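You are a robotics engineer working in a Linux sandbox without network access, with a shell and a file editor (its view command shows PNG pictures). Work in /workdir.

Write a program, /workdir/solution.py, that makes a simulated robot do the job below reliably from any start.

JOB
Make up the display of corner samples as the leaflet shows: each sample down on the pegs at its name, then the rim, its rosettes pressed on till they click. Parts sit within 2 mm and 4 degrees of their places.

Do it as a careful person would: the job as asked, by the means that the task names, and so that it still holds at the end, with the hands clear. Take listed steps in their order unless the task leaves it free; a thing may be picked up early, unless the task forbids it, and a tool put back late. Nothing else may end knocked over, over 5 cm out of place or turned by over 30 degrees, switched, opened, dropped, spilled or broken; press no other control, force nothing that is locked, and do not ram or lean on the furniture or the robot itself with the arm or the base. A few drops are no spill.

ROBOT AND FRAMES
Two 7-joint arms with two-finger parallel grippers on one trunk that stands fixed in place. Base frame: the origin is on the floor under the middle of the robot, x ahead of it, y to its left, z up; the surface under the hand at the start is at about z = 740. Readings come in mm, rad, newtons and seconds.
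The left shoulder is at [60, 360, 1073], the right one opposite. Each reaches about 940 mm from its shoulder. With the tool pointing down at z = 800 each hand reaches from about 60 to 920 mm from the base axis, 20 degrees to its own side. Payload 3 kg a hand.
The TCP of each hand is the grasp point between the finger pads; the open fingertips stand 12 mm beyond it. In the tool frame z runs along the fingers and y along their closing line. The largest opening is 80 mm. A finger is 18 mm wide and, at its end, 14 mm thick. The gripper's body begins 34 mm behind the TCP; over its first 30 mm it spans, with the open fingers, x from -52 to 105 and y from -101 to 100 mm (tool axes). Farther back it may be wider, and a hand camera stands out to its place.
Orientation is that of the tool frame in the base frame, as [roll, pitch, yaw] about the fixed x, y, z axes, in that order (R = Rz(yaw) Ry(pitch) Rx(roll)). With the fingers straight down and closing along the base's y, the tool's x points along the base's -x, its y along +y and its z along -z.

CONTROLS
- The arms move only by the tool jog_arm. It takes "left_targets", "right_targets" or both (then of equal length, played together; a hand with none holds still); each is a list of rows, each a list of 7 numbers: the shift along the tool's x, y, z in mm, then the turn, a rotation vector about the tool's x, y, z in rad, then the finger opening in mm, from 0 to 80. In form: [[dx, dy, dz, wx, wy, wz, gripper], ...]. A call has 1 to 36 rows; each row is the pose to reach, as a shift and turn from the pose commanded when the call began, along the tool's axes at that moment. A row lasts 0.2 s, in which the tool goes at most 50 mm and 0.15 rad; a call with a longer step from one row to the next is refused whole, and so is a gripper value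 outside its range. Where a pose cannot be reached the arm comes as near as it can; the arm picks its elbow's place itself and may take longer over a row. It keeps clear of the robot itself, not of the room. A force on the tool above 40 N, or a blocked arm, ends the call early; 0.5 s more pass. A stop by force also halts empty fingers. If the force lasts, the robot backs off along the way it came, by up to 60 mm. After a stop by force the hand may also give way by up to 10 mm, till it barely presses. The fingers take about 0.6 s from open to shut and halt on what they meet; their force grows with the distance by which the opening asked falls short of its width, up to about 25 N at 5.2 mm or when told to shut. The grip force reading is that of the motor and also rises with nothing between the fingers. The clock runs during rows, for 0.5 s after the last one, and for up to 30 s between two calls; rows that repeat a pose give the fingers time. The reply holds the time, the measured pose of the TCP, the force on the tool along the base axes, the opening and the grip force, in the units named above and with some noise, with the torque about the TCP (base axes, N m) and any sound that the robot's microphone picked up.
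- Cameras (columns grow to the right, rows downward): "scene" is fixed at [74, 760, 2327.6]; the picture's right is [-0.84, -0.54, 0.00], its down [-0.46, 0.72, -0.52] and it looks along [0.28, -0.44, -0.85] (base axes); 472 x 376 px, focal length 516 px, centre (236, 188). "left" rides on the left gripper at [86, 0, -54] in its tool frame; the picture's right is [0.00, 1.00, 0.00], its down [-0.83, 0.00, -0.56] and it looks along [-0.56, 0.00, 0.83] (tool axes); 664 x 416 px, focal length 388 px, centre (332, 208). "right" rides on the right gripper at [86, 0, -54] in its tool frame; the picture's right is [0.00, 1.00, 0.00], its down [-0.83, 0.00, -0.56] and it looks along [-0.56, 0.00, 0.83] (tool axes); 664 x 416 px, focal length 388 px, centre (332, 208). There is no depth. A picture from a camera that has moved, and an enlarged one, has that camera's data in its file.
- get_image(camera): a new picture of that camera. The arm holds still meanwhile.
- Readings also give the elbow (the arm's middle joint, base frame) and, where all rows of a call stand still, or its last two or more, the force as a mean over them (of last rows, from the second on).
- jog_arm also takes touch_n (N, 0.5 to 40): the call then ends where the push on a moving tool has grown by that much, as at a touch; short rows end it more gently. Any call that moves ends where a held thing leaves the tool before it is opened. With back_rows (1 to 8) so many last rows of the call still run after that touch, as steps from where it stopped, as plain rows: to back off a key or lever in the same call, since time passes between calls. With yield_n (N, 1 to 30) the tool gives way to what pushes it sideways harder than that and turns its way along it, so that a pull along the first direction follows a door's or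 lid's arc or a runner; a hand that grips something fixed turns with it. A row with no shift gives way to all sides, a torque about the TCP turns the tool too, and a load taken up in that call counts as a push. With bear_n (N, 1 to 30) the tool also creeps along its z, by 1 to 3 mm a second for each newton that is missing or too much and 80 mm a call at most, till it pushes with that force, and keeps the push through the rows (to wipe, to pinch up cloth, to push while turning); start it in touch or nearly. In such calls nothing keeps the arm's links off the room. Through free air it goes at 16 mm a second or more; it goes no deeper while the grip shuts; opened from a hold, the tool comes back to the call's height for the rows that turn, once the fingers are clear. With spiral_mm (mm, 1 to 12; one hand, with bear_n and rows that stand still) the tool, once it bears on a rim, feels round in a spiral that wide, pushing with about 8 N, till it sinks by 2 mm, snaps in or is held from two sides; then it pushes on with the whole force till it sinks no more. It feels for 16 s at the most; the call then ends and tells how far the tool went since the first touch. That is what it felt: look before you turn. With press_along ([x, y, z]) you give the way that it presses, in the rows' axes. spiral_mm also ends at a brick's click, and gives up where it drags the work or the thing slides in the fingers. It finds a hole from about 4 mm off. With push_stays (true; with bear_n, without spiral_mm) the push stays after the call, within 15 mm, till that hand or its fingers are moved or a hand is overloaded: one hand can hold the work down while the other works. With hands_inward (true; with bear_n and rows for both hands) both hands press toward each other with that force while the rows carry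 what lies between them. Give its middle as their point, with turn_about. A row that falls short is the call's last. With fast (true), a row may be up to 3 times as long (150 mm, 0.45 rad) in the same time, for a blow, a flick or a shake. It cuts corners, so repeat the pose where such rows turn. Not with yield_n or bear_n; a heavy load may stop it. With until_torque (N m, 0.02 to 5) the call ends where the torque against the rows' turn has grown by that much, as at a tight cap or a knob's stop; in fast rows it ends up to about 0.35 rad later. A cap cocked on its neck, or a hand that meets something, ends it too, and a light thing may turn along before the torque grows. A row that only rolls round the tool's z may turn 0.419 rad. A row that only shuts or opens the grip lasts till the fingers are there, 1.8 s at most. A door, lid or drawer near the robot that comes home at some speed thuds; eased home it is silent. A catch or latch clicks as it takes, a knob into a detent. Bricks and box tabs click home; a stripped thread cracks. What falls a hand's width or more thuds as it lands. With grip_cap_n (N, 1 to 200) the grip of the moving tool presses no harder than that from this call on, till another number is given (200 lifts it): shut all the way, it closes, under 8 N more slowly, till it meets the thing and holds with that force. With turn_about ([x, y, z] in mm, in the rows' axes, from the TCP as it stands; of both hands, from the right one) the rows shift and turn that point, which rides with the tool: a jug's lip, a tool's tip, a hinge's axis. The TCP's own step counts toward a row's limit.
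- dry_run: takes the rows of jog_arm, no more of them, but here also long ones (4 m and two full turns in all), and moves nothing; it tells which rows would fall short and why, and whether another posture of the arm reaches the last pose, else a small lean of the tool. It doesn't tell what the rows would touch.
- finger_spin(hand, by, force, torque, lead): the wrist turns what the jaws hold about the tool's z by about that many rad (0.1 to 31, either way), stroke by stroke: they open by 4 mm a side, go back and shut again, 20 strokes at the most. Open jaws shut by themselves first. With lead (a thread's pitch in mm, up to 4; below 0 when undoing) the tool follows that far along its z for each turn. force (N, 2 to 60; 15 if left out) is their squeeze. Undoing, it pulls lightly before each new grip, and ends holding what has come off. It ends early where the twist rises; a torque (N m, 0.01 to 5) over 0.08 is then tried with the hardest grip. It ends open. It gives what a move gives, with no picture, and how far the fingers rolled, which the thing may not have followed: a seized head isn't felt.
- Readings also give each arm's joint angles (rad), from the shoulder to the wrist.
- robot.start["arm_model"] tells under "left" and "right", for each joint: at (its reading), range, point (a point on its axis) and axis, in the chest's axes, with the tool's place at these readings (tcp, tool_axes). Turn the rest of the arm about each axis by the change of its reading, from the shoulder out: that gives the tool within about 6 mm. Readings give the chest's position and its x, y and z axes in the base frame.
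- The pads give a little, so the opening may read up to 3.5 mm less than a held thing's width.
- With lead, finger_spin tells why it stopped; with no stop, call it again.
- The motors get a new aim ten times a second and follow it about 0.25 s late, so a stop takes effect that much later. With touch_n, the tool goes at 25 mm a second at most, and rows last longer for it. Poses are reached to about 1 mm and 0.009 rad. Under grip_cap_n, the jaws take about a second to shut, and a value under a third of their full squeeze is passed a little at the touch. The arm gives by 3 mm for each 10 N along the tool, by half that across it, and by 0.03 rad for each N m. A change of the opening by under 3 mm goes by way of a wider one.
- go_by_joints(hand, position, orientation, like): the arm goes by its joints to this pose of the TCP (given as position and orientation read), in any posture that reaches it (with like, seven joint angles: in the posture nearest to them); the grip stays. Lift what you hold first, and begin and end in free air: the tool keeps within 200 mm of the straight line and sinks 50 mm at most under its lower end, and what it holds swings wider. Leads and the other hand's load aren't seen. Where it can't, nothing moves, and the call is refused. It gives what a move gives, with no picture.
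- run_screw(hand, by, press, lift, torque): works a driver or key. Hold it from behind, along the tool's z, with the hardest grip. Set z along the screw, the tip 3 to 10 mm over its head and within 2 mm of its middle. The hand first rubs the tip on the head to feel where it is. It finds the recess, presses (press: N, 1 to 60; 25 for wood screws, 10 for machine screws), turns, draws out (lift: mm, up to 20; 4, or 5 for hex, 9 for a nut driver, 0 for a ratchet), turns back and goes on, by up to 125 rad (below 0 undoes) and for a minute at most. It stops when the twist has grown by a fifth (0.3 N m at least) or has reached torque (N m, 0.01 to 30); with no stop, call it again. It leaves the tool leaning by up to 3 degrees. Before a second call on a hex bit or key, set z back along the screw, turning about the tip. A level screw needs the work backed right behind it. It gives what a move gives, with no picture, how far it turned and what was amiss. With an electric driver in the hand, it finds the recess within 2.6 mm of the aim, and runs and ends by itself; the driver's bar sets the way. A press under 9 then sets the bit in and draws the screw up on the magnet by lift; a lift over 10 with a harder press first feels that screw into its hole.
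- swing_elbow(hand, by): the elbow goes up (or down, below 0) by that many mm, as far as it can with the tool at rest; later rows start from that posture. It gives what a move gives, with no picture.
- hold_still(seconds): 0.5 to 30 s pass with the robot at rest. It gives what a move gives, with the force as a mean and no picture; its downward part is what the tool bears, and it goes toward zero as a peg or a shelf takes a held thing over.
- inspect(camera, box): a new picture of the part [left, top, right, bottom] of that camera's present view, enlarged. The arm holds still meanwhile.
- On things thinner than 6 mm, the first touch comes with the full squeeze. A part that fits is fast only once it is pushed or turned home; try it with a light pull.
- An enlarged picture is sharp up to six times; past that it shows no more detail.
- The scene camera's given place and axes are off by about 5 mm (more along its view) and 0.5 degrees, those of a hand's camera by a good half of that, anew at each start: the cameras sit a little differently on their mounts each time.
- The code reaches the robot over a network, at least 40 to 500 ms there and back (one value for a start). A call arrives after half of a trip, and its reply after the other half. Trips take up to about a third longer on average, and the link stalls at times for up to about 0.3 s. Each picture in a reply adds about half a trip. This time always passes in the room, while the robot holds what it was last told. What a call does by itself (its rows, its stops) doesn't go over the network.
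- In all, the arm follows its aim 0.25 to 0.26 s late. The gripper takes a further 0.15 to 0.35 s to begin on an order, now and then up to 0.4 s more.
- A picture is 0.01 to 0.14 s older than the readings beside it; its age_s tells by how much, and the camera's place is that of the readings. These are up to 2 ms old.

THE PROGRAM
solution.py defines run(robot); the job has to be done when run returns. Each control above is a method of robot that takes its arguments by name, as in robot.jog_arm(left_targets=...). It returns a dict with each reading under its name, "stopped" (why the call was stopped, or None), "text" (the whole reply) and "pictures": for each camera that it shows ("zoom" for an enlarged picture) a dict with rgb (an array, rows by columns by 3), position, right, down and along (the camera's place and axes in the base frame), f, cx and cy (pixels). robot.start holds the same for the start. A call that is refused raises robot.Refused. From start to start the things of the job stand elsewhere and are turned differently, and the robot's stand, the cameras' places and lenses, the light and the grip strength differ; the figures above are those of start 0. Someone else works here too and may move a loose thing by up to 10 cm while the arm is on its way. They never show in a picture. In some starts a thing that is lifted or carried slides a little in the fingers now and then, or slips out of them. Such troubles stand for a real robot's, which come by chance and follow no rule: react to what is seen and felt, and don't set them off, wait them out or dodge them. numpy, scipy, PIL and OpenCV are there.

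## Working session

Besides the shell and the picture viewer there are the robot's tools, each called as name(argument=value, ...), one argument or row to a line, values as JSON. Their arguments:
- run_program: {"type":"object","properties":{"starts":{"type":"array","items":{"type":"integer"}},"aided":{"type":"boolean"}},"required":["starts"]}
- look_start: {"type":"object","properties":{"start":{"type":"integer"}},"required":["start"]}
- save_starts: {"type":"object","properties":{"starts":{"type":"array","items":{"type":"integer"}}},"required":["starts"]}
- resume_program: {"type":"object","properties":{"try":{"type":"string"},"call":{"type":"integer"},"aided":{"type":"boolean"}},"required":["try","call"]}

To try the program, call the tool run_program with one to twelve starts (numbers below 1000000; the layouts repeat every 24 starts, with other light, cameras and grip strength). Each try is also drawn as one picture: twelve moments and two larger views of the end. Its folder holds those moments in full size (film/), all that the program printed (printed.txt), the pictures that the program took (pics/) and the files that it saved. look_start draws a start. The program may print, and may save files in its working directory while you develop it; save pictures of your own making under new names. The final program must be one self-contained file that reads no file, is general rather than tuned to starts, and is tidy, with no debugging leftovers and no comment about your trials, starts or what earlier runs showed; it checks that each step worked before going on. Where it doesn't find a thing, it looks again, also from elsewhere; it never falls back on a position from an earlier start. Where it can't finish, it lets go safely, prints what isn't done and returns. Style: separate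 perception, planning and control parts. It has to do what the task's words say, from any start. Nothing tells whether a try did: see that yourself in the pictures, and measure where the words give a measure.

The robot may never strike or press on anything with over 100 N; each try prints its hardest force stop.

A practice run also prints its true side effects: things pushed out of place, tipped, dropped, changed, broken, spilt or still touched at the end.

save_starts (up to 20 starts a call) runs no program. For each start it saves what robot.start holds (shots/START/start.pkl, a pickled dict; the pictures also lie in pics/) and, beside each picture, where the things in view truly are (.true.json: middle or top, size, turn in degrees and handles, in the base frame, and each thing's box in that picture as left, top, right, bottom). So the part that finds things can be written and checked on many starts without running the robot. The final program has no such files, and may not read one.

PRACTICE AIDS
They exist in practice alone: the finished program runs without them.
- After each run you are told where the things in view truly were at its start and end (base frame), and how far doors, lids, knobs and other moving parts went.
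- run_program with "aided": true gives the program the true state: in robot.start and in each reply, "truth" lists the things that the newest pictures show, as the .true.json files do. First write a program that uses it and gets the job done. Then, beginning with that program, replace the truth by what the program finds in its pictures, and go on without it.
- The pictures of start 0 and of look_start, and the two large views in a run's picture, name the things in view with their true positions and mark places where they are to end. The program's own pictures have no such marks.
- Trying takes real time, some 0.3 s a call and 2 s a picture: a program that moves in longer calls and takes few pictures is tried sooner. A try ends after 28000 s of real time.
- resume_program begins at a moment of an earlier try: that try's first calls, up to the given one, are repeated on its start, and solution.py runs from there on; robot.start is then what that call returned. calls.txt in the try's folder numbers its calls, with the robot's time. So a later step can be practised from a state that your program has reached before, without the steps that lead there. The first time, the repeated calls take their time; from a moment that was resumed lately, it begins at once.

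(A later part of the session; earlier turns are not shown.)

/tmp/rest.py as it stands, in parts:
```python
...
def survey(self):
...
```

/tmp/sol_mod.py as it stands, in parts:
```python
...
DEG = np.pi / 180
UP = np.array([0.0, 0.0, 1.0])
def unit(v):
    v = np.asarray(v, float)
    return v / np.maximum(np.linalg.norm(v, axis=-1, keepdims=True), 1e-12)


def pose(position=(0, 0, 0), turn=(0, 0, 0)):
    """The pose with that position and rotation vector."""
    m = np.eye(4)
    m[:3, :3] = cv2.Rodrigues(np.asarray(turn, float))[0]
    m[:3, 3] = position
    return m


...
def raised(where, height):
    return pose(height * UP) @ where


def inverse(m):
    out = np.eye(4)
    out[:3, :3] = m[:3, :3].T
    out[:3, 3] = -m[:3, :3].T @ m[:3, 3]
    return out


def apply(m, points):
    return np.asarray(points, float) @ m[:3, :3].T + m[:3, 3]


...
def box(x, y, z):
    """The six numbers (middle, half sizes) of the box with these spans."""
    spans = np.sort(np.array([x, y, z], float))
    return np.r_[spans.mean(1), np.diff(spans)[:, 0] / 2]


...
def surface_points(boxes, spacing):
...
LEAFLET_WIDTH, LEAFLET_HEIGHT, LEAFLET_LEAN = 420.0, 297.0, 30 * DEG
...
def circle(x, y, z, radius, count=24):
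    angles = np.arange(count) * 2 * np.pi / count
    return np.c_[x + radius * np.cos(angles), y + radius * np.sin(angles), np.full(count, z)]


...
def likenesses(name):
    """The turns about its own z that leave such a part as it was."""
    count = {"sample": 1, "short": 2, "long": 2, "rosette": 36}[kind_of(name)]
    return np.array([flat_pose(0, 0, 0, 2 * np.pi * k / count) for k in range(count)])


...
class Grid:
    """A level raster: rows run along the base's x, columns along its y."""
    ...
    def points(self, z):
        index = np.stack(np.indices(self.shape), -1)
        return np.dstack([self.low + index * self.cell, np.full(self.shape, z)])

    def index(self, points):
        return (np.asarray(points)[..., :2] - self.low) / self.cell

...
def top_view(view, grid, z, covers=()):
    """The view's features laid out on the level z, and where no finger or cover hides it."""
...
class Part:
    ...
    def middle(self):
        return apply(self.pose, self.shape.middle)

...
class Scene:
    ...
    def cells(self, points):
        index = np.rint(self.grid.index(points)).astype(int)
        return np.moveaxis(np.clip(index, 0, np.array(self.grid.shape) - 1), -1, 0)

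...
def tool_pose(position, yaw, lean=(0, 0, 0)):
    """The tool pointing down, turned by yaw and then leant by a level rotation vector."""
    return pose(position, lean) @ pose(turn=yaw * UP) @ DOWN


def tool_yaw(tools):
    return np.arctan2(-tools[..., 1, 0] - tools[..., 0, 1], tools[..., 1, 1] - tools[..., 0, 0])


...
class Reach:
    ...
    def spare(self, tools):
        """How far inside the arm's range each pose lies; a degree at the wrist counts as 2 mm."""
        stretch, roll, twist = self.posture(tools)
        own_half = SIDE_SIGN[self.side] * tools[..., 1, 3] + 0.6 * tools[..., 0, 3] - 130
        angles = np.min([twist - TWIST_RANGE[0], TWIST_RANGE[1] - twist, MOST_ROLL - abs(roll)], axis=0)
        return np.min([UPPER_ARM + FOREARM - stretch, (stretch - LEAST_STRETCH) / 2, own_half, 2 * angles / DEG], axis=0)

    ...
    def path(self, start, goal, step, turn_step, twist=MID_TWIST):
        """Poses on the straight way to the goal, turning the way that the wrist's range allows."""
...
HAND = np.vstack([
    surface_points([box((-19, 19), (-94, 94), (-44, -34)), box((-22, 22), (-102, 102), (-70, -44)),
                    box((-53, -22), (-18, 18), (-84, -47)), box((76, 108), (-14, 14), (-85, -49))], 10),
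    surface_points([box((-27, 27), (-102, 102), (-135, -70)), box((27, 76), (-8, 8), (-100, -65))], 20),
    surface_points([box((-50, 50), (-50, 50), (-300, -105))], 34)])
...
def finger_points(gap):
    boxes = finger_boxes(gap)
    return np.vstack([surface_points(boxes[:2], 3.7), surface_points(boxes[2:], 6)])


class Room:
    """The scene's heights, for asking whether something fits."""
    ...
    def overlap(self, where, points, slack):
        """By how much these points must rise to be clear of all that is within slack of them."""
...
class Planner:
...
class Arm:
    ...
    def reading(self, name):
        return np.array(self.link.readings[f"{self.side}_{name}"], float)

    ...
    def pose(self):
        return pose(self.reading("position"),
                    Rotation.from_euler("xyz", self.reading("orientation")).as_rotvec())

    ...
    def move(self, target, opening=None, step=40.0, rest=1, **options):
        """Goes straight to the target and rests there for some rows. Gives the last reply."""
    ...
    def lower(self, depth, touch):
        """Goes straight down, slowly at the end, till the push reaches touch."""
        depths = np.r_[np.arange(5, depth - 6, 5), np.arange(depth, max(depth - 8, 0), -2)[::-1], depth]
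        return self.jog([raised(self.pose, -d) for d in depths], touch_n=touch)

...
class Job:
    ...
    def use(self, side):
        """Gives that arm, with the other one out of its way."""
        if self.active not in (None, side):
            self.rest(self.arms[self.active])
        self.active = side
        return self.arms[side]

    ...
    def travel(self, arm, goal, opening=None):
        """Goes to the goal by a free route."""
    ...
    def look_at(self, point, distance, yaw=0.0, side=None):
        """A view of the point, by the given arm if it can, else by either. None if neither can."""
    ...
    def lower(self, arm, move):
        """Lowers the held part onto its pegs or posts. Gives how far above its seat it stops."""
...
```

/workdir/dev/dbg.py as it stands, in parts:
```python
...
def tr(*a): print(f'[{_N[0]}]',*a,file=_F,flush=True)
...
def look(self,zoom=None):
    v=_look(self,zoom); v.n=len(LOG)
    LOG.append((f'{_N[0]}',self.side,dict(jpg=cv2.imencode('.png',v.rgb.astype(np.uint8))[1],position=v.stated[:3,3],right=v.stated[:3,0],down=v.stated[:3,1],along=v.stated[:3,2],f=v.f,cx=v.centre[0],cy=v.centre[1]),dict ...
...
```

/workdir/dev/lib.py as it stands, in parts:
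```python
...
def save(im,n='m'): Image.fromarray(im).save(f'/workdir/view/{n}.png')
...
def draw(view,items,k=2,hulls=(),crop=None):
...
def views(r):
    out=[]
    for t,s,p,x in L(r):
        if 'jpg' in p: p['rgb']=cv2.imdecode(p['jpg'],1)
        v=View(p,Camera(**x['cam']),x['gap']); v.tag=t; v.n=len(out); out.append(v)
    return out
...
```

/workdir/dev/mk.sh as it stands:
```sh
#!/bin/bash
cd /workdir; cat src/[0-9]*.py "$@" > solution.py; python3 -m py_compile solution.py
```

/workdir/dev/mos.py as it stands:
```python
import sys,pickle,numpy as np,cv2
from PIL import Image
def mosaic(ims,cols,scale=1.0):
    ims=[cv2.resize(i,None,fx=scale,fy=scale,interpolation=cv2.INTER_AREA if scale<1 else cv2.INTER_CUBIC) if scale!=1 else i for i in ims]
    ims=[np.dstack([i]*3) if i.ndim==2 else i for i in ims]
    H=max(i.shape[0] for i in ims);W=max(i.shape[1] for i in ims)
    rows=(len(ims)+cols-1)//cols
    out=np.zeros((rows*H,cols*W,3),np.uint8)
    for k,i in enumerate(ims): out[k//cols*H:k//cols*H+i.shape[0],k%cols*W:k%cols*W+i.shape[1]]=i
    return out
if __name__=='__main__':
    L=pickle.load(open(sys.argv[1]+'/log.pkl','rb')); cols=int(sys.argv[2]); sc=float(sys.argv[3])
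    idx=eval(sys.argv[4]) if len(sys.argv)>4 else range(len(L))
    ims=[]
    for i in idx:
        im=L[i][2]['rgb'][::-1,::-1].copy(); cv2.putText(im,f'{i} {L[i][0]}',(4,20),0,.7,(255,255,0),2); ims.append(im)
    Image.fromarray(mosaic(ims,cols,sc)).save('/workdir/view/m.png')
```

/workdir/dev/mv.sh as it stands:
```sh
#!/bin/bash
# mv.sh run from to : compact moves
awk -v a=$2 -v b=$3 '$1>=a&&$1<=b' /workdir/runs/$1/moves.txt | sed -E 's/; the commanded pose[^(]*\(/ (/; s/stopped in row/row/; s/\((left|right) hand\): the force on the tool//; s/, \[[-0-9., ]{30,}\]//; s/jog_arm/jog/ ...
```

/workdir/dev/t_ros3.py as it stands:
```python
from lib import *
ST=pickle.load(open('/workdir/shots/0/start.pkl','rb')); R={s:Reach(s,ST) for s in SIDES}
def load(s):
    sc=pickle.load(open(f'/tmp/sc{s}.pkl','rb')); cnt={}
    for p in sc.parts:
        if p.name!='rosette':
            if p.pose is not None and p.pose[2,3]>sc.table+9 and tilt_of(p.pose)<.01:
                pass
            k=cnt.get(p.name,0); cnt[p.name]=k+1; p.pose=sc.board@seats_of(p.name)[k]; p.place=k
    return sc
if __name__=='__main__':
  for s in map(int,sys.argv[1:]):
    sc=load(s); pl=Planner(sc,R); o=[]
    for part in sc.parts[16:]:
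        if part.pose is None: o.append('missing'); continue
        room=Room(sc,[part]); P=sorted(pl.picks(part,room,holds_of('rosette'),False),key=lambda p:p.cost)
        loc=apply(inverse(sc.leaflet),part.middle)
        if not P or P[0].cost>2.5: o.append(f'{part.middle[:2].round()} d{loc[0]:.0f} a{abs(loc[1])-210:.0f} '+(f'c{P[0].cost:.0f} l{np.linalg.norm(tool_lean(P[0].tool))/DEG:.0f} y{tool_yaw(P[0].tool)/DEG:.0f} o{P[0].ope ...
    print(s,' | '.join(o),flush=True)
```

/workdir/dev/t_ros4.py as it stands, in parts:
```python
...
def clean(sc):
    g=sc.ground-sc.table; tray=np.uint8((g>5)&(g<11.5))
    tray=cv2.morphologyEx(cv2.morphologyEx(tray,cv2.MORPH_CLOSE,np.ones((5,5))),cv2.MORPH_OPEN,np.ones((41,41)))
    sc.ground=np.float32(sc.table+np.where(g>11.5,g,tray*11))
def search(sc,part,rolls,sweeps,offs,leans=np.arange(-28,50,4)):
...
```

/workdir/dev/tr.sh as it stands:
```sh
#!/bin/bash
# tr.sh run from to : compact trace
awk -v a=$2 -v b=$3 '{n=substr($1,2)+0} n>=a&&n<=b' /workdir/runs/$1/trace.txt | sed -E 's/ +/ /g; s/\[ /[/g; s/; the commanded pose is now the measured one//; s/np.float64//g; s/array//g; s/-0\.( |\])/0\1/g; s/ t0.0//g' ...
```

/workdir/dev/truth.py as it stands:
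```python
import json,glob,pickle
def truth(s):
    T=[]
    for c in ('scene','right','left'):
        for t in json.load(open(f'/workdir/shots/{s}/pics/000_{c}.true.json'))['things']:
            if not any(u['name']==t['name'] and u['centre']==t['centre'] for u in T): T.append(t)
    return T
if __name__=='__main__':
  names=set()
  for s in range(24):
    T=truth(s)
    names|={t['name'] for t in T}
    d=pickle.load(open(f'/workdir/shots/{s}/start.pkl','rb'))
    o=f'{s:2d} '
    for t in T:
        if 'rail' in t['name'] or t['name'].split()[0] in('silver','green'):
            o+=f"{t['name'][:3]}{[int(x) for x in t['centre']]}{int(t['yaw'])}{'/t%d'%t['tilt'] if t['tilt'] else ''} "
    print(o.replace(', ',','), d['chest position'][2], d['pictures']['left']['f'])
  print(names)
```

```bash
cd /workdir; dev/tr.sh 024_start11 0 999 260; dev/mv.sh 024_start11 0 999; sed -n '530,536p' runs/024_start11/calls.txt | cut -c1-200
```

```text
[538] refit rosette True [0.5 0.8 0 ] r[0. 0. 0] q0.61 pics [0, 1]
[538] plan [915.5 174.4 745.7] [875.3 152.9 766.8] spare 26.154140696399622 [(-13.116426363701748), (-13.116426363701748), (-13.116426363701748)] -11.603096878696078
[545] down [-0.2 1.2 2.1] [-0.5 0.2 0.7]
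[547] bear [-0.1 1.3 1.9] [0.7 -0.3 2.2] time_s: 1209.5
left_position: [875.2, 154.2, 768.7]
left_orientation: [-3.136, -0.77, -1.053]
left_contact_force: [0.7, -0.3, 2.2]
left_mean force: [-0.53, -0.06, 1.68]
left_ft_torque: [0.05, -0.07, 0.02]
left_finger_gap: 79.8
left_gripper_force: 0.2
left_joint angles: [0.152, 1.267, 0.073, 0.96, 0.
[548] drag [-47.4 3.8 -0.5] [6.5 4.5 0.5] None
[556] refit rosette True [-0.4 0.6 0. ] r[0 0 0] q0.66 pics [6, 7]
[556] refit rosette False q0.08 pics [7, 6]
[556] find_missing (([865.5, 174.4, 745.7]),) [] -> [] pic 8
[556] moved [-6.5 0.2 0. ]
[561] refit rosette True [0.3 -0.1 0 ] r[0 0. 0.] q0.69 pics [8, 9]
[561] plan [928.3 -323.9 745.7] [888.2 -302.5 766.8] spare 21.99862397010952 [(-13.116426365533016), (-9.280691753077349), (-2.023412582374135)] -1.6000163459177656
[568] down [0.5 0.4 2.3] [-0.6 0.2 0.9]
[570] bear [0.5 0.2 1.9] [-1.6 -0.2 4.1] time_s: 1260.0
left_position: [400.3, 379.5, 1060.0]
left_orientation: [3.138, -0.002, -3.14]
left_contact_force: [0.2, -0.4, 0.0]
left_mean force: [0.03, 0.09, -0.21]
left_ft_torque: [0.01, -0.02, 0.0]
left_finger_gap: 80.5
left_gripper_force: 0.0
left_joint angles: [-0.052, -0.646, -0.003, 2.707, 
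[571] drag [-24.9 -58.7 -1. ] [0.6 3. 7.8] None
[578] refit rosette False q0.07 pics [15, 14]
[578] refit rosette True [-0.3 0.1 0. ] r[0 0 0] q0.65 pics [15, 14]
[578] find_missing (([903.3, -383.9, 745.7]),) [] -> [] pic 16
[578] moved [-2. -4.8 0. ]
[578] RECOVER the end
[579] END real 63 in calls 59 cpu 4
1 1174.6 hold_still 
534 1178.7 gj ('right' [400.4 -380.0 1059.9] [-0.1 0.2 0.2] 0.0) 
535 1182.8 gj ('left' [861.1 173.3 847.3] [0.0 0.1 0.1] 0.1) 
537 1186.8 gj ('left' [865.0 233.8 829.8] [0.2 0.5 0.1] 0.1) 
539 1191.3 jog ('left' [863.8 233.1 939.6] [-0.3 -0.1 -0.3] 0.1) 
540 1196.3 gj ('left' [875.4 152.9 939.7] [-0.6 0.2 0.4] 0.1) 
541 1200.2 jog ('left' [875.7 153.6 797.7] [-0.8 1.5 2.3] 0.1) 
542 1202.2 jog ('left' [875.3 152.4 796.8] [0.6 -0.1 0.5] 79.8) 
543 1204.3 jog ('left' [875.3 154.1 774.3] [0.2 -0.9 0.1] 79.8) 
545 1207.2 jog row 5  changed by  ('left' [875.1 154.1 768.9] [-0.5 0.2 0.7] 79.8) 
547 1209.5 jog ('left' [875.2 154.2 768.7] [0.7 -0.3 2.2] 79.8) 
548 1213.6 jog ('left' [827.9 156.7 766.3] [6.5 4.5 0.5] 79.1) 
550 1216.6 jog ('left' [824.4 152.8 805.5] [0.1 -0.5 0.2] 80.5) 
552 1219.6 jog ('left' [824.0 153.8 823.7] [-0.9 0.7 0.0] 80.5) 
553 1223.5 gj ('left' [798.4 231.2 943.1] [-0.6 0.4 -0.6] 80.5) 
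555 1227.5 gj ('left' [798.3 118.0 942.1] [0.2 -1.2 0.4] 80.5) 
557 1232.8 gj ('left' [400.0 379.5 1060.3] [-0.7 -0.8 0.6] 80.5) 
558 1236.4 gj ('right' [837.2 -323.8 878.6] [1.4 0.0 -0.4] 0.0) 
560 1239.1 gj ('right' [877.8 -342.1 845.8] [-0.1 -0.6 -0.1] 0.0) 
562 1243.3 jog ('right' [877.6 -342.1 939.3] [-0.8 1.3 1.4] 0.0) 
563 1247.1 gj ('right' [888.3 -302.5 940.1] [0.3 -0.6 0.2] 0.0) 
564 1250.9 jog ('right' [888.5 -302.6 795.4] [0.4 0.8 -0.4] 0.0) 
565 1252.9 jog ('right' [888.5 -302.6 795.6] [0.2 0.8 -0.2] 79.9) 
566 1255.0 jog ('right' [887.3 -302.3 775.3] [0.1 -0.2 0.1] 79.9) 
568 1257.6 jog row 4  changed by  ('right' [888.7 -302.1 769.1] [-0.6 0.2 0.9] 79.9) 
570 1260.0 jog ('right' [888.7 -302.3 768.7] [-1.6 -0.2 4.1] 79.5) 
571 1264.1 jog ('right' [863.3 -361.2 765.8] [0.6 3.0 7.8] 79.9) 
573 1267.3 jog ('right' [862.5 -361.7 803.3] [-0.6 -0.1 -0.1] 80.1) 
575 1270.5 gj ('right' [835.6 -327.5 941.6] [-0.4 -0.3 -0.2] 80.1) 
577 1273.7 gj ('right' [817.2 -399.9 941.4] [-0.6 0.5 0.1] 80.1) 
579 1278.8 gj ('right' [400.2 -379.7 1060.2] [1.2 0.2 0.3] 80.1) 
530 1170.0 s get_image
531 1172.3 s go_by_joints
532 1172.9 s get_image
533 1174.6 s hold_still
534 1178.7 s go_by_joints
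535 1182.8 s go_by_joints
536 1183.3 s get_image
```

```bash
cd /workdir/dev; cat > t_ros6.py <<'E'
from t_ros4 import *
def hook(sc,part,rolls,leans,gaps,offs=(0,)):
    room=Room(sc,[part]); side='left' if part.middle[1]>sc.board[1,3] else 'right'; out=[]
    for lean in np.array(leans)*DEG:
      for roll in np.array(rolls)*DEG:
        for gap in gaps:
          for sg in (1,-1):
           for off in offs:
            t=pose(turn=(roll,0,0))@tool_pose((0,0,0),0,(0,lean,0))
            tip=apply(t,(-9*np.sign(lean),sg*gap/2,11.5)); low=apply(t,finger_points(gap))[:,2].min(); h=max(3,tip[2]-low+2)
            if h>6.5: continue
            t[:3,3]=np.array((off,sg*13.5,h))-tip
            T=part.pose@likenesses('rosette')@t; sp=R[side].spare(T)
            for k in np.flatnonzero(sp>3):
                if room.overlap(T[k],finger_points(gap),2)>-.5: continue
                m=next((m for m in (20,16,12,9,7,5,3,2) if room.overlap(T[k],HAND,m)<-min(m,4)),0)
                d=-sg*unit(T[k][:3,1]*[1,1,0])
                if m: out.append((min(m,sp[k]/2),m,round(sp[k]),round(lean/DEG),round(roll/DEG),gap*sg,off,round(tool_yaw(T[k])/DEG),'dir',round(np.arctan2(d[1],d[0])/DEG)))
    return max(out)[1:] if out else None
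if __name__=='__main__':
  for s in map(int,sys.argv[1:]):
    sc=load(s); clean(sc); pl=Planner(sc,R)
    for part in sc.parts[16:]:
        if part.pose is None: continue
        loc=apply(inverse(sc.leaflet),part.middle)
        if loc[0]<25 or abs(loc[1])>280: continue
        A=np.arange(-28,50,4); g=sc.ground.copy()
        print(s,f'{part.middle[:2].round()} d{loc[0]:.0f} a{abs(loc[1])-210:.0f}',hook(sc,part,[0,-6,6,-12,12],A,[80,55],(0,)),end=' ')
        sc.ground=np.where(g>sc.table+11.5,sc.table+5+(g-sc.table-12)*.6,g); print('lowcloth',loc[1]>0 and hook(sc,part,[0,-6,6,-12,12],A,[80,55]),flush=True); sc.ground=g
E
export OMP_NUM_THREADS=1; python3 t_ros6.py 0 3 7 8 10 11 > /tmp/a.txt & sleep 2; python3 t_ros6.py 15 16 18 20 > /tmp/b.txt; wait; cat /tmp/a.txt /tmp/b.txt; cat > /tmp/a.py <<'E'
import sys; sys.path.insert(0,'/workdir/dev')
from lib import *
V=views('024_start11')
save(mosaic([draw(V[i],[],1) for i in (0,3,4,6,11,12)],2))
E
python3 /tmp/a.py
```

```text
0 [ 921. -330.] d75 a68 (7, 14, 36, 12, -55, 0, -136, 'dir', -50) lowcloth False
3 [ 889. -308.] d32 a33 (16, 31, 44, -6, 80, 0, -122, 'dir', 150) lowcloth False
3 [909. 192.] d52 a48 (2, 4, 40, -12, 55, 0, 116, 'dir', 30) lowcloth (9, 15, 44, -6, 55, 0, 138, 'dir', 50)
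7 [ 918. -412.] d48 a65 (12, 26, 44, -12, 55, 0, -165, 'dir', 110) lowcloth False
8 [ 905. -304.] d70 a46 (7, 22, 44, 6, -55, 0, -138, 'dir', -50) lowcloth False
10 [ 921. -374.] d51 a68 (16, 24, 40, 0, 55, 0, -150, 'dir', 120) lowcloth False
11 [ 928. -324.] d71 a48 (3, 8, 48, 12, -80, 0, -135, 'dir', -50) lowcloth False
11 [915. 174.] d58 a29 None lowcloth None
15 [891. 187.] d33 a33 (9, 21, 40, -12, 55, 0, 116, 'dir', 30) lowcloth (16, 23, 44, -12, 55, 0, 115, 'dir', 30)
16 [898. 128.] d40 a34 (5, 14, 44, -12, 55, 0, 125, 'dir', 40) lowcloth (7, 14, 44, -12, 55, 0, 125, 'dir', 40)
16 [ 905. -364.] d48 a38 (9, 20, 48, -12, 80, 0, -135, 'dir', 140) lowcloth False
18 [ 916. -363.] d59 a38 (9, 7, 44, 6, -80, 0, -138, 'dir', -50) lowcloth False
20 [903. 228.] d46 a33 (5, 15, 44, -12, 55, 0, 115, 'dir', 30) lowcloth (7, 24, 40, 0, -80, 0, 120, 'dir', -150)
20 [ 884. -282.] d27 a57 (20, 39, 44, -12, 80, 0, -135, 'dir', 140) lowcloth False
```

View /workdir/view/m.png

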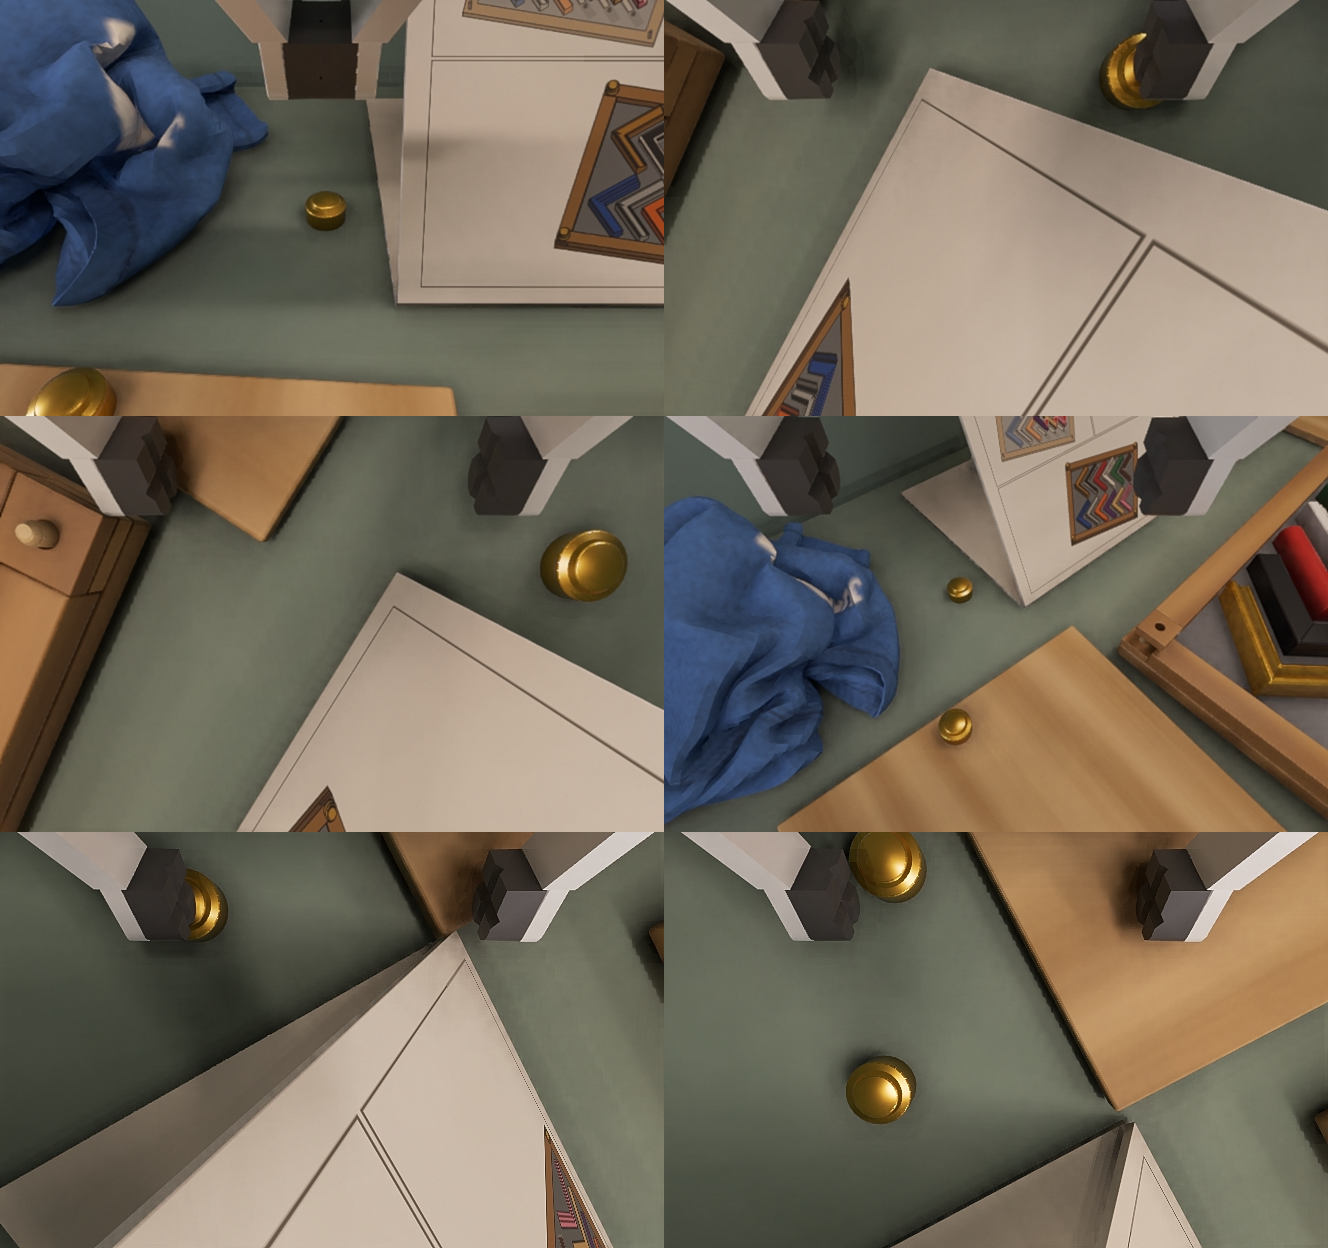

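```bash
cd /workdir/dev; cat > t_ros7.py <<'E'
from t_ros4 import *
import t_ros4
def cyl(r,z0,z1,dz): return np.vstack([circle(0,0,z,r,16) for z in np.arange(z0,z1+1,dz)])
H2=np.vstack([HAND[HAND[:,2]>-104.9],surface_points([box((-27,27),(-102,102),(-135,-105))],20),cyl(48,-300,-105,15)])
t_ros4.HAND=H2
def best(sc,part): return search(sc,part,[0,-7,7],[0,-12,12,-24,24],[-5,0,5],np.arange(-32,56,4))
for s in map(int,sys.argv[1:]):
    sc=load(s); clean(sc)
    for part in sc.parts[16:]:
        if part.pose is None: continue
        loc=apply(inverse(sc.leaflet),part.middle)
        if loc[0]<38 or abs(loc[1])>280 or (loc[1]<0 and s not in (0,11,18)): continue
        print(s,f'{part.middle[:2].round()} d{loc[0]:.0f} a{abs(loc[1])-210:.0f}',best(sc,part),end=' ')
        g=sc.ground.copy(); sc.ground=np.where(g>sc.table+11.5,sc.table,g); print('nocloth',loc[1]>0 and best(sc,part),end=' '); sc.ground=g
        P=[p.pose for p in sc.parts[:16]]
        for p in sc.parts[12:16]: p.pose=None
        print('norim',best(sc,part),end=' ')
        for p,w in zip(sc.parts,P): p.pose=w
        sc.ground=np.where(g<sc.table+11.5,sc.table,g); print('notray',best(sc,part),flush=True); sc.ground=g
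E
export OMP_NUM_THREADS=1; python3 t_ros7.py 11 3 0 > /tmp/a.txt & sleep 2; python3 t_ros7.py 20 16 18 > /tmp/b.txt; wait; cat /tmp/a.txt /tmp/b.txt
```

```text
11 [ 928. -324.] d71 a48 (7, 7, 40, 0, 0, 5, -140) nocloth False norim (7, 7, 40, 0, 0, 5, -140) notray (7, 7, 40, 0, 0, 5, -140)
11 [915. 174.] d58 a29 None nocloth None norim None notray None
3 [909. 192.] d52 a48 (2, 26, 44, 0, 0, 5, 170) nocloth (9, 18, 44, 0, -12, 5, 150) norim (2, 26, 44, 0, 0, 5, 170) notray (2, 27, 48, 0, 0, 5, 170)
0 [ 921. -330.] d75 a68 (2, 6, -24, 0, 12, -5, 30) nocloth False norim (2, 6, -24, 0, 12, -5, 30) notray (9, 9, -28, 0, 24, -5, 50)
20 [903. 228.] d46 a33 None nocloth (12, 19, 48, 0, -24, 5, 140) norim None notray (7, 6, 36, 0, 24, 0, 110)
16 [898. 128.] d40 a34 (5, 9, 40, 0, 24, -5, 120) nocloth (7, 23, 40, 0, 24, 5, 130) norim (5, 9, 40, 0, 24, -5, 120) notray (5, 9, 40, 0, 24, -5, 120)
18 [ 916. -363.] d59 a38 (5, 8, 40, 0, 12, 5, -140) nocloth False norim (5, 8, 40, 0, 12, 5, -140) notray (9, 23, 52, 0, 0, 5, -140)
```

```bash
cd /workdir/dev; cat > t_ros8.py <<'E'
from t_ros4 import *
import t_ros4
def cyl(r,z0,z1,dz): return np.vstack([circle(0,0,z,r,16) for z in np.arange(z0,z1+1,dz)])
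H2=np.vstack([HAND[HAND[:,2]>-104.9],surface_points([box((-27,27),(-102,102),(-135,-105))],20),cyl(48,-300,-105,15)])
t_ros4.HAND=H2
def setleaf(sc,m):
    depth, along, _ = np.moveaxis(apply(inverse(m), sc.grid.points(sc.table)), -1, 0)
    height = np.minimum(depth / np.tan(LEAFLET_LEAN), LEAFLET_HEIGHT * np.cos(LEAFLET_LEAN))
    sc.fixed=np.where(sc.fixed>1400,sc.fixed,np.where((depth > 0) & (abs(along) < LEAFLET_WIDTH / 2 + 1),sc.table + height, 0)).astype('f')
A=np.arange(-28,50,4)
for s in map(int,sys.argv[1:]):
    sc=load(s); clean(sc)
    for part in sc.parts[16:]:
        if part.pose is None: continue
        loc=apply(inverse(sc.leaflet),part.middle)
        if loc[0]<15 or abs(loc[1])>280: continue
        print(s,f'{part.middle[:2].round()} d{loc[0]:.0f} a{abs(loc[1])-210:.0f}',end=' ')
        for back in (0,18,36):
            setleaf(sc,sc.leaflet@pose((back,0,0))); r=search(sc,part,[0],[0],[-4,0,4],A); print(back,r and r[:3]+r[5:],end=' ')
        setleaf(sc,sc.leaflet); print(flush=True)
E
export OMP_NUM_THREADS=1; python3 t_ros8.py 0 1 2 3 8 11 12 > /tmp/a.txt & sleep 2; python3 t_ros8.py 15 16 17 18 20 22 > /tmp/b.txt; wait; cat /tmp/a.txt /tmp/b.txt
```

```text
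0 [ 921. -330.] d75 a68 0 None 18 (2, 4, -24, -4, 20) 36 (7, 14, 28, 4, -170) 
1 [ 880. -313.] d23 a38 0 None 18 (12, 59, 36, 0, -180) 36 (12, 59, 36, 0, -180) 
2 [886. 273.] d28 a29 0 (2, 4, 36, 4, 110) 18 (3, 10, 28, 0, 120) 36 (12, 49, 32, 4, -180) 
3 [ 889. -308.] d32 a33 0 None 18 (12, 54, 36, 4, -180) 36 (12, 54, 36, 4, -180) 
3 [909. 192.] d52 a48 0 (2, 6, 32, 4, 160) 18 (12, 20, 36, 4, 170) 36 (12, 23, 40, 4, 180) 
8 [ 905. -304.] d70 a46 0 (3, 28, 40, 4, -140) 18 (9, 22, 40, 4, -150) 36 (12, 19, -24, -4, 20) 
11 [ 928. -324.] d71 a48 0 (5, 6, 40, 4, -140) 18 (9, 11, 40, 4, -150) 36 (7, 13, 32, 4, -170) 
11 [915. 174.] d58 a29 0 None 18 None 36 None 
12 [874. 120.] d17 a26 0 (5, 11, 32, 4, 120) 18 (7, 13, -24, -4, -40) 36 (7, 13, -24, -4, -40) 
15 [891. 187.] d33 a33 0 None 18 (5, 8, -20, -4, -30) 36 (12, 40, 40, 4, 170) 
15 [ 880. -314.] d22 a48 0 (12, 59, 36, 0, -180) 18 (12, 59, 36, 0, -180) 36 (12, 59, 36, 0, -180) 
16 [898. 128.] d40 a34 0 None 18 (2, 21, 44, 4, 170) 36 (12, 20, 40, 4, 170) 
16 [ 905. -364.] d48 a38 0 (7, 7, -24, -4, 40) 18 (9, 14, -24, -4, 30) 36 (12, 40, 40, 4, 180) 
17 [ 879. -209.] d21 a34 0 None 18 (12, 43, 36, -4, -180) 36 (12, 48, 40, -4, -170) 
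18 [ 916. -363.] d59 a38 0 None 18 (2, 18, 44, 4, -140) 36 (9, 24, 40, 4, -150) 
20 [903. 228.] d46 a33 0 None 18 None 36 (12, 31, 40, 0, -180) 
20 [ 884. -282.] d27 a57 0 (9, 17, 32, -4, -170) 18 (12, 51, 36, 0, 180) 36 (12, 51, 36, 0, 180) 
22 [ 889. -223.] d19 a60 0 (12, 45, 36, 4, 180) 18 (12, 45, 36, 4, 180) 36 (12, 45, 36, 4, 180) 
22 [892. 293.] d24 a36 0 (3, 27, -24, -4, -30) 18 (12, 50, 36, 4, 180) 36 (12, 50, 36, 4, 180) 
```

```bash
cd /workdir/dev; cat > x11.py <<'E'
def work(self):
    self.survey(); sc=self.scene; arm=self.use('left')
    for x,y in ((905,235),(905,260),(900,290),(870,255),(880,330),(930,300),(910,350)):
        tool=tool_pose((x,y,sc.table+16),0,(0,-26*DEG,0))
        self.travel(arm,raised(tool,110),0) if x==905 and y==235 else arm.move(raised(tool,110),step=15)
        r=arm.lower(108,touch=2); tr('probe',x,y,'model',round(sc.ground[tuple(sc.cells(np.array((x,y))))]-sc.table),'tip',apply(arm.pose,(9,0,11.5))-sc.table*UP,arm.reading('contact_force'),r['stopped'] and 'touch')
        arm.move(raised(tool,110),step=15)
    # the leaflet: push near its left foot
    p=apply(sc.leaflet,(12*np.tan(30*DEG),190,12)); t=tool_pose((0,0,0),np.pi,(0,-40*DEG,0)); tip=apply(t,(9,0,11.5)); t[:3,3]=p+(0,0,6)-tip; t=pose((-14,0,0))@t
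    room=Room(sc); tr('leaf',t[:3,3],room.overlap(t,HAND,3),room.overlap(t,finger_points(0),2),arm.reach.spare(t))
    self.travel(arm,raised(t,60),0); arm.move(t,step=8,touch_n=5); arm.look()
    for k in range(4):
        r=arm.move(pose((8,0,0))@arm.pose,step=2,touch_n=12); tr('push',(arm.pose-t)[:3,3],arm.reading('contact_force'),r['stopped'])
        if r['stopped']: break
    arm.look(); arm.move(pose((-10,0,30))@arm.pose,step=8); self.look_at(p,300)
Job.work=work
E
cd ..; dev/mk.sh dev/dbg.py /tmp/rest.py dev/x11.py
```

```text
(no output)
```

resume_program(
  try="022_start11",
  call=532,
)

```text
start 11: the program ran to its end; ended at 1295 s after 41 calls; force stops 0; side effects: none; picture: runs/025_start11/film.png
truly, at the start (base frame, mm): gold corner sample middle [569.0, 214.0, 761.0], turned 132.0 degrees; black corner sample middle [679.0, -346.0, 760.0], turned 135.0 degrees; red corner sample middle [706.0, 207.0, 761.0], turned 132.0 degrees; white corner sample middle [770.0, -346.0, 761.0], turned 135.0 degrees; green corner sample middle [542.0, -346.0, 760.0], turned 135.0 degrees; brown corner sample middle [660.0, 210.0, 761.0], turned 132.0 degrees; blue corner sample middle [633.0, -346.0, 761.0], turned 135.0 degrees; silver corner sample middle [524.0, 217.0, 761.0], turned 132.0 degrees; orange corner sample middle [588.0, -346.0, 760.0], turned 135.0 degrees; purple corner sample middle [751.0, 205.0, 761.0], turned 132.0 degrees; beige corner sample middle [724.0, -346.0, 760.0], turned 135.0 degrees; pink corner sample middle [615.0, 212.0, 761.0], turned 132.0 degrees; short rim rail middle [666.0, 304.0, 758.0], turned -3.0 degrees; long rim rail middle [680.0, -441.0, 758.0], turned 0.0 degrees; short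 rim rail middle [669.0, 352.0, 758.0], turned -3.0 degrees; long rim rail middle [643.0, -565.0, 747.0], turned 164.0 degrees
truly, at the end (base frame, mm): gold corner sample middle [720.0, 23.0, 764.0], turned -135.0 degrees; black corner sample middle [720.0, -23.0, 763.0], turned -135.0 degrees; red corner sample middle [719.0, -68.0, 764.0], turned -135.0 degrees; white corner sample middle [719.0, -114.0, 764.0], turned -135.0 degrees; green corner sample middle [720.0, -159.0, 763.0], turned -135.0 degrees; brown corner sample middle [719.0, -204.0, 764.0], turned -135.0 degrees; blue corner sample middle [589.0, 23.0, 764.0], turned -135.0 degrees; silver corner sample middle [589.0, -23.0, 764.0], turned -135.0 degrees; orange corner sample middle [589.0, -68.0, 763.0], turned -135.0 degrees; purple corner sample middle [589.0, -113.0, 764.0], turned -135.0 degrees; beige corner sample middle [589.0, -159.0, 763.0], turned -135.0 degrees; pink corner sample middle [589.0, -205.0, 764.0], turned -135.0 degrees; short rim rail middle [654.0, -237.0, 761.0], turned 0.0 degrees; long rim rail middle [795.0, -66.0, 761.0], turned 90.0 degrees; short rim rail middle [655.0, 105.0, 761.0], turned 0.0 degrees; long rim rail middle [513.0, -66.0, 765.0], turned -90.0 degrees
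Not done: a rosette, a rosette, a rosette, a rosette.
```

```bash
cd /workdir; dev/tr.sh 025_start11 0 999 200
```

```text
[537] probe 905 235 model 0 tip [901.8 234.3 29.9] [0. -0.3 0.5] touch
[540] probe 905 260 model 25 tip [902.9 259.7 5.8] [0.6 0.4 2.2] touch
[543] probe 900 290 model 24 tip [897.4 290.6 10.3] [-0.4 0.7 2.7] touch
[546] probe 870 255 model 0 tip [866.3 254.4 3.6] [-0.6 -1.1 1.8] None
[549] probe 880 330 model 20 tip [876.1 329.2 8.7] [1.1 0.8 1.7] touch
[552] probe 930 300 model 46 tip [927.1 298.7 19.7] [0.1 0.1 2.2] touch
[555] probe 910 350 model 47 tip [907.7 348.7 14.3] [0.1 0.9 1.1] touch
[556] leaf [835.5 124.4 760.7] 5.539560014762742 -6.429494888984777 -50.77032889286583
[562] push [8.5 -1.2 6.5] [0.1 -0.3 0.1] None
[563] push [16.6 -1. 6.2] [0.3 -0.1 0.2] None
[564] push [23.5 -1. 8.5] [-5.2 2. 5.7] None
[565] push [33.1 -1.3 9.3] [-3.9 -0.3 5.5] None
[570] RECOVER the end
[573] END real 153 in calls 152 cpu 2
```

```bash
cd /workdir; dev/tr.sh 022_start11 450 504 150 | grep -v refit; dev/mv.sh 025_start11 556 570; cat > /tmp/a.py <<'E'
import sys; sys.path.insert(0,'/workdir/dev')
from lib import *
V=views('025_start11'); W=views('022_start11')
save(mosaic([draw(V[i],[],1) for i in (0,2)]+[draw(W[i],[],1) for i in (96,97,113,117)],2))
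E
python3 /tmp/a.py
```

```text
[456] MOVE long right [643. -564.8 739.7] y164.4 spot [20.5 0. ] lean 10 open 38 c1.0 spare34 -> 1 [513.8 -65.9 754.2] y90.0 t 998.5
[460] RECOVER a long rail slipped out of the fingers
[466] find_missing (([643.3, -563.9, 803.4]),) ['long'] -> [('long', '[642.3 -564.9 739.7] y164.9'), ('long', '[678.9 -440.7 750.7] y0.0')] pic 92
[475] MOVE long right [642. -565. 739.7] y164.8 spot [-70.4 0. ] lean 0 open 38 c1.0 spare100 -> 1 [513.8 -65.9 754.2] y90.0 t 1047.4
[479] took gap 21.6 twist 4 q7 5 elbow [261. -428. 1323.]
[482] inhand True d [0 0.2 -0.2] r [0.0, 4.11, 0.17] [0.93, 0.95] pic 95
[488] lowered 5.4 F [-0.6 0.3 0. ] T [-0.09, -0.03, -0.08] xy [0.1 -0.5] al (5, 0.91)
[494] sits long True (('[0.8 0.8 0. ] r[0 0. 0.2]', 0.72), 0.72, [96, 97])
[501] MOVE long right [680. -440.8 750.7] y0.1 spot [-24.9 0. ] lean 10 open 38 c0.6 spare90 -> 0 [796.5 -65.8 762.2] y90.0 t4.0 t 1098.9
556 1253.5 jog ('left' [910.8 351.4 866.6] [0.2 0.1 0.1] 0.2) 
557 1256.6 jog ('left' [910.9 352.3 938.9] [-0.8 0.1 -0.9] 0.2) 
558 1260.8 gj ('left' [836.3 124.7 939.8] [0.3 -0.5 0.3] 0.2) 
559 1264.3 jog ('left' [835.2 124.1 821.4] [-0.9 0.6 -0.6] 0.2) 
560 1267.9 jog row 9  changed by  ('left' [836.3 123.1 767.0] [0.7 0.0 1.0] 0.2) 
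562 1270.8 jog ('left' [844.0 123.2 767.2] [0.1 -0.3 0.1] 0.2) 
563 1273.0 jog ('left' [852.1 123.4 766.9] [0.3 -0.1 0.2] 0.2) 
564 1275.1 jog ('left' [859.0 123.4 769.2] [-5.2 2.0 5.7] 0.2) 
565 1277.4 jog ('left' [868.6 123.1 770.0] [-3.9 -0.3 5.5] 0.2) 
567 1280.2 jog ('left' [859.7 123.7 797.5] [-0.1 -0.2 -0.2] 0.2) 
568 1282.4 jog ('left' [859.3 123.3 824.6] [-0.3 -0.6 -0.1] 0.2) 
569 1286.9 gj ('left' [781.3 124.6 946.5] [-0.6 -1.1 0.8] 0.2) 
```

View /workdir/view/m.png

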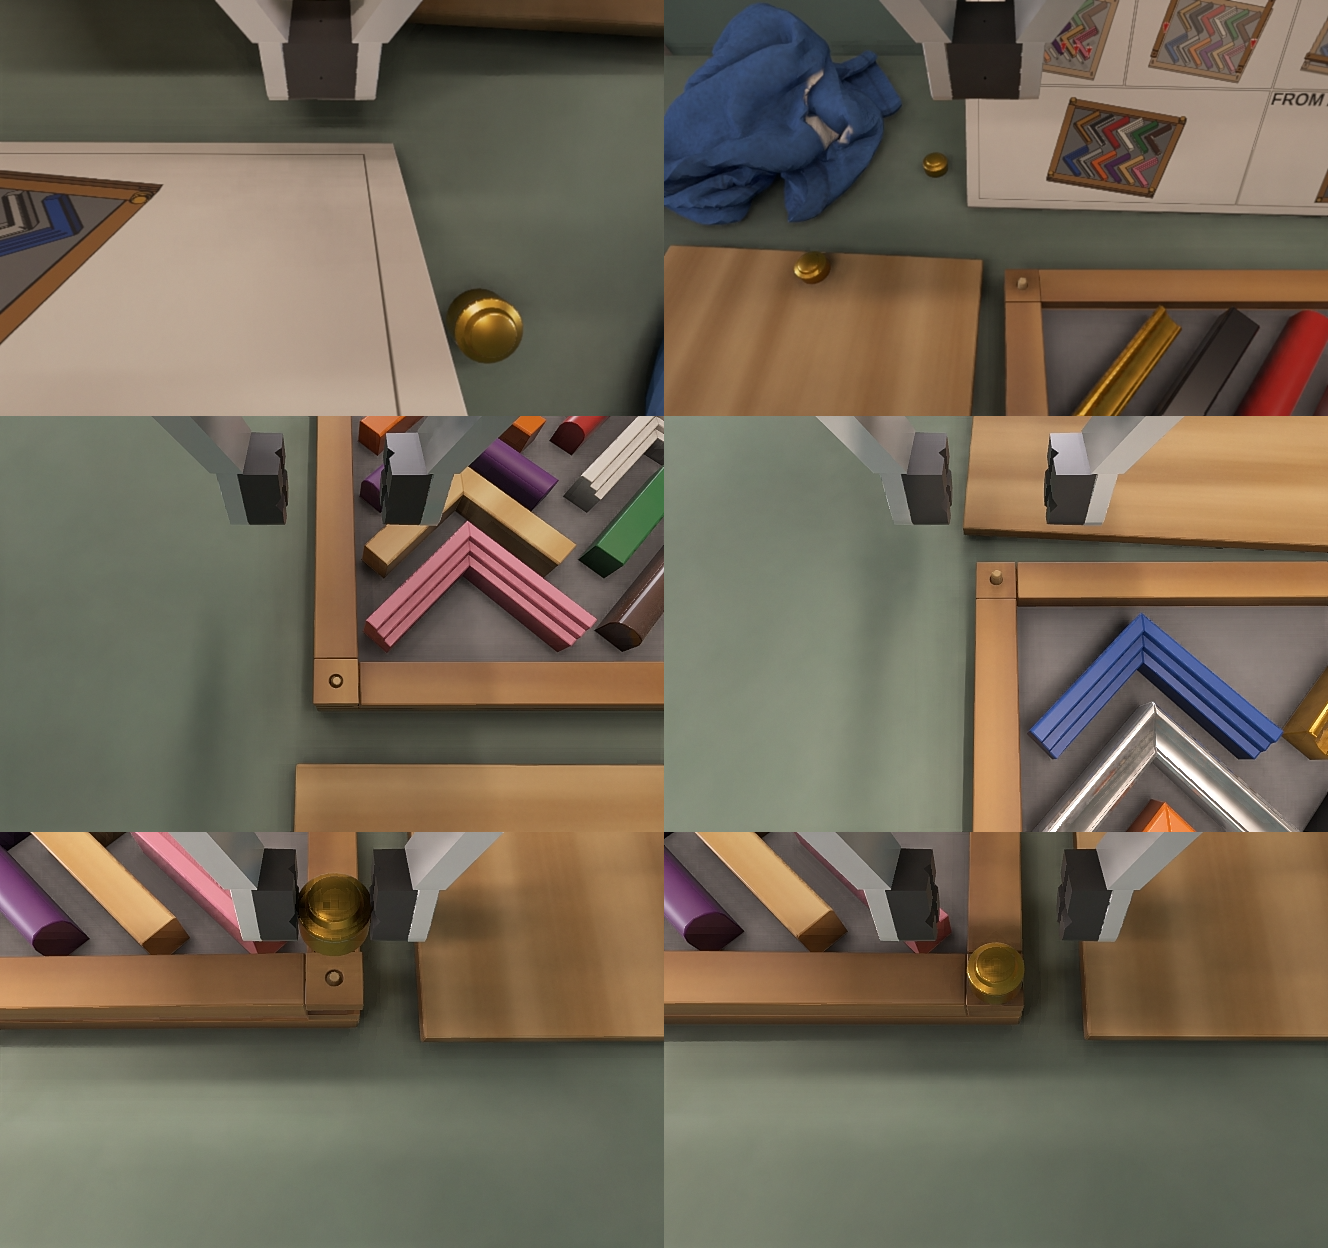

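```bash
cd /workdir/dev; cat > /tmp/a.py <<'E'
import sys; sys.path.insert(0,'/workdir/dev')
from lib import *
V=views('024_start11'); W=views('022_start11'); sc=pickle.load(open('/tmp/sc11.pkl','rb'))
vs=[V[0],V[6],V[7],W[13],W[14],views('025_start11')[2]]
g=Grid((840,200),np.array((1040,450)),1.0); Z=np.arange(0,90,1.5); C=[]
for z in Z:
    vals=[];ok=[]
    for v in vs:
        a,b=top_view(v,g,sc.table+z); a=a[...,0]; a=a-cv2.GaussianBlur(a,(0,0),4); vals.append(a); ok.append(b)
    num=0;den=0
    for i in range(len(vs)):
        for j in range(i):
            m=np.float32(ok[i]&ok[j]); G=lambda x:cv2.GaussianBlur(x*m,(0,0),4)
            num=num+G(vals[i]*vals[j]); den=den+np.sqrt(G(vals[i]**2)*G(vals[j]**2)+1e-9)
    C.append(num/den)
C=np.array(C); H=cv2.medianBlur(np.float32(Z[C.argmax(0)]),5); q=C.max(0)
M=sc.ground[tuple(sc.cells(g.points(0)))]-sc.table; d=(M-12)/.8
for lo in range(0,90,8):
    m=(M>11.5)&(d>=lo)&(d<lo+8)&(q>.5)
    if m.sum()>20: print(lo,m.sum(),np.percentile(H[m],[10,50,90,97]))
for p in ((903,260),(897,290),(876,329),(927,299),(908,349)): print(p,H[tuple(np.rint(g.index(np.array(p))).astype(int))])
col=lambda h:cv2.applyColorMap(np.uint8(np.clip(h*3,0,255)),cv2.COLORMAP_TURBO)[::-1,::-1,::-1]
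save(mosaic([col(H*(q>.45)),col(M)],2,2.2))
E
python3 /tmp/a.py
```

```text
0 2273 [ 4.5  15.   34.5  49.26]
8 2130 [15.  30.  54.  58.5]
16 1716 [19.5 42.  57.  58.5]
24 1428 [37.5 54.  66.  84. ]
32 1369 [42.  61.5 75.  88.5]
40 1270 [48.   70.5  76.65 81.  ]
48 1038 [57.  73.5 81.  85.5]
56 655 [55.5 73.5 82.5 88.5]
64 132 [51.  52.5 72.  78. ]
72 34 [51. 51. 57. 57.]
(903, 260) 15.0
(897, 290) 19.5
(876, 329) 12.0
(927, 299) 61.5
(908, 349) 48.0
```

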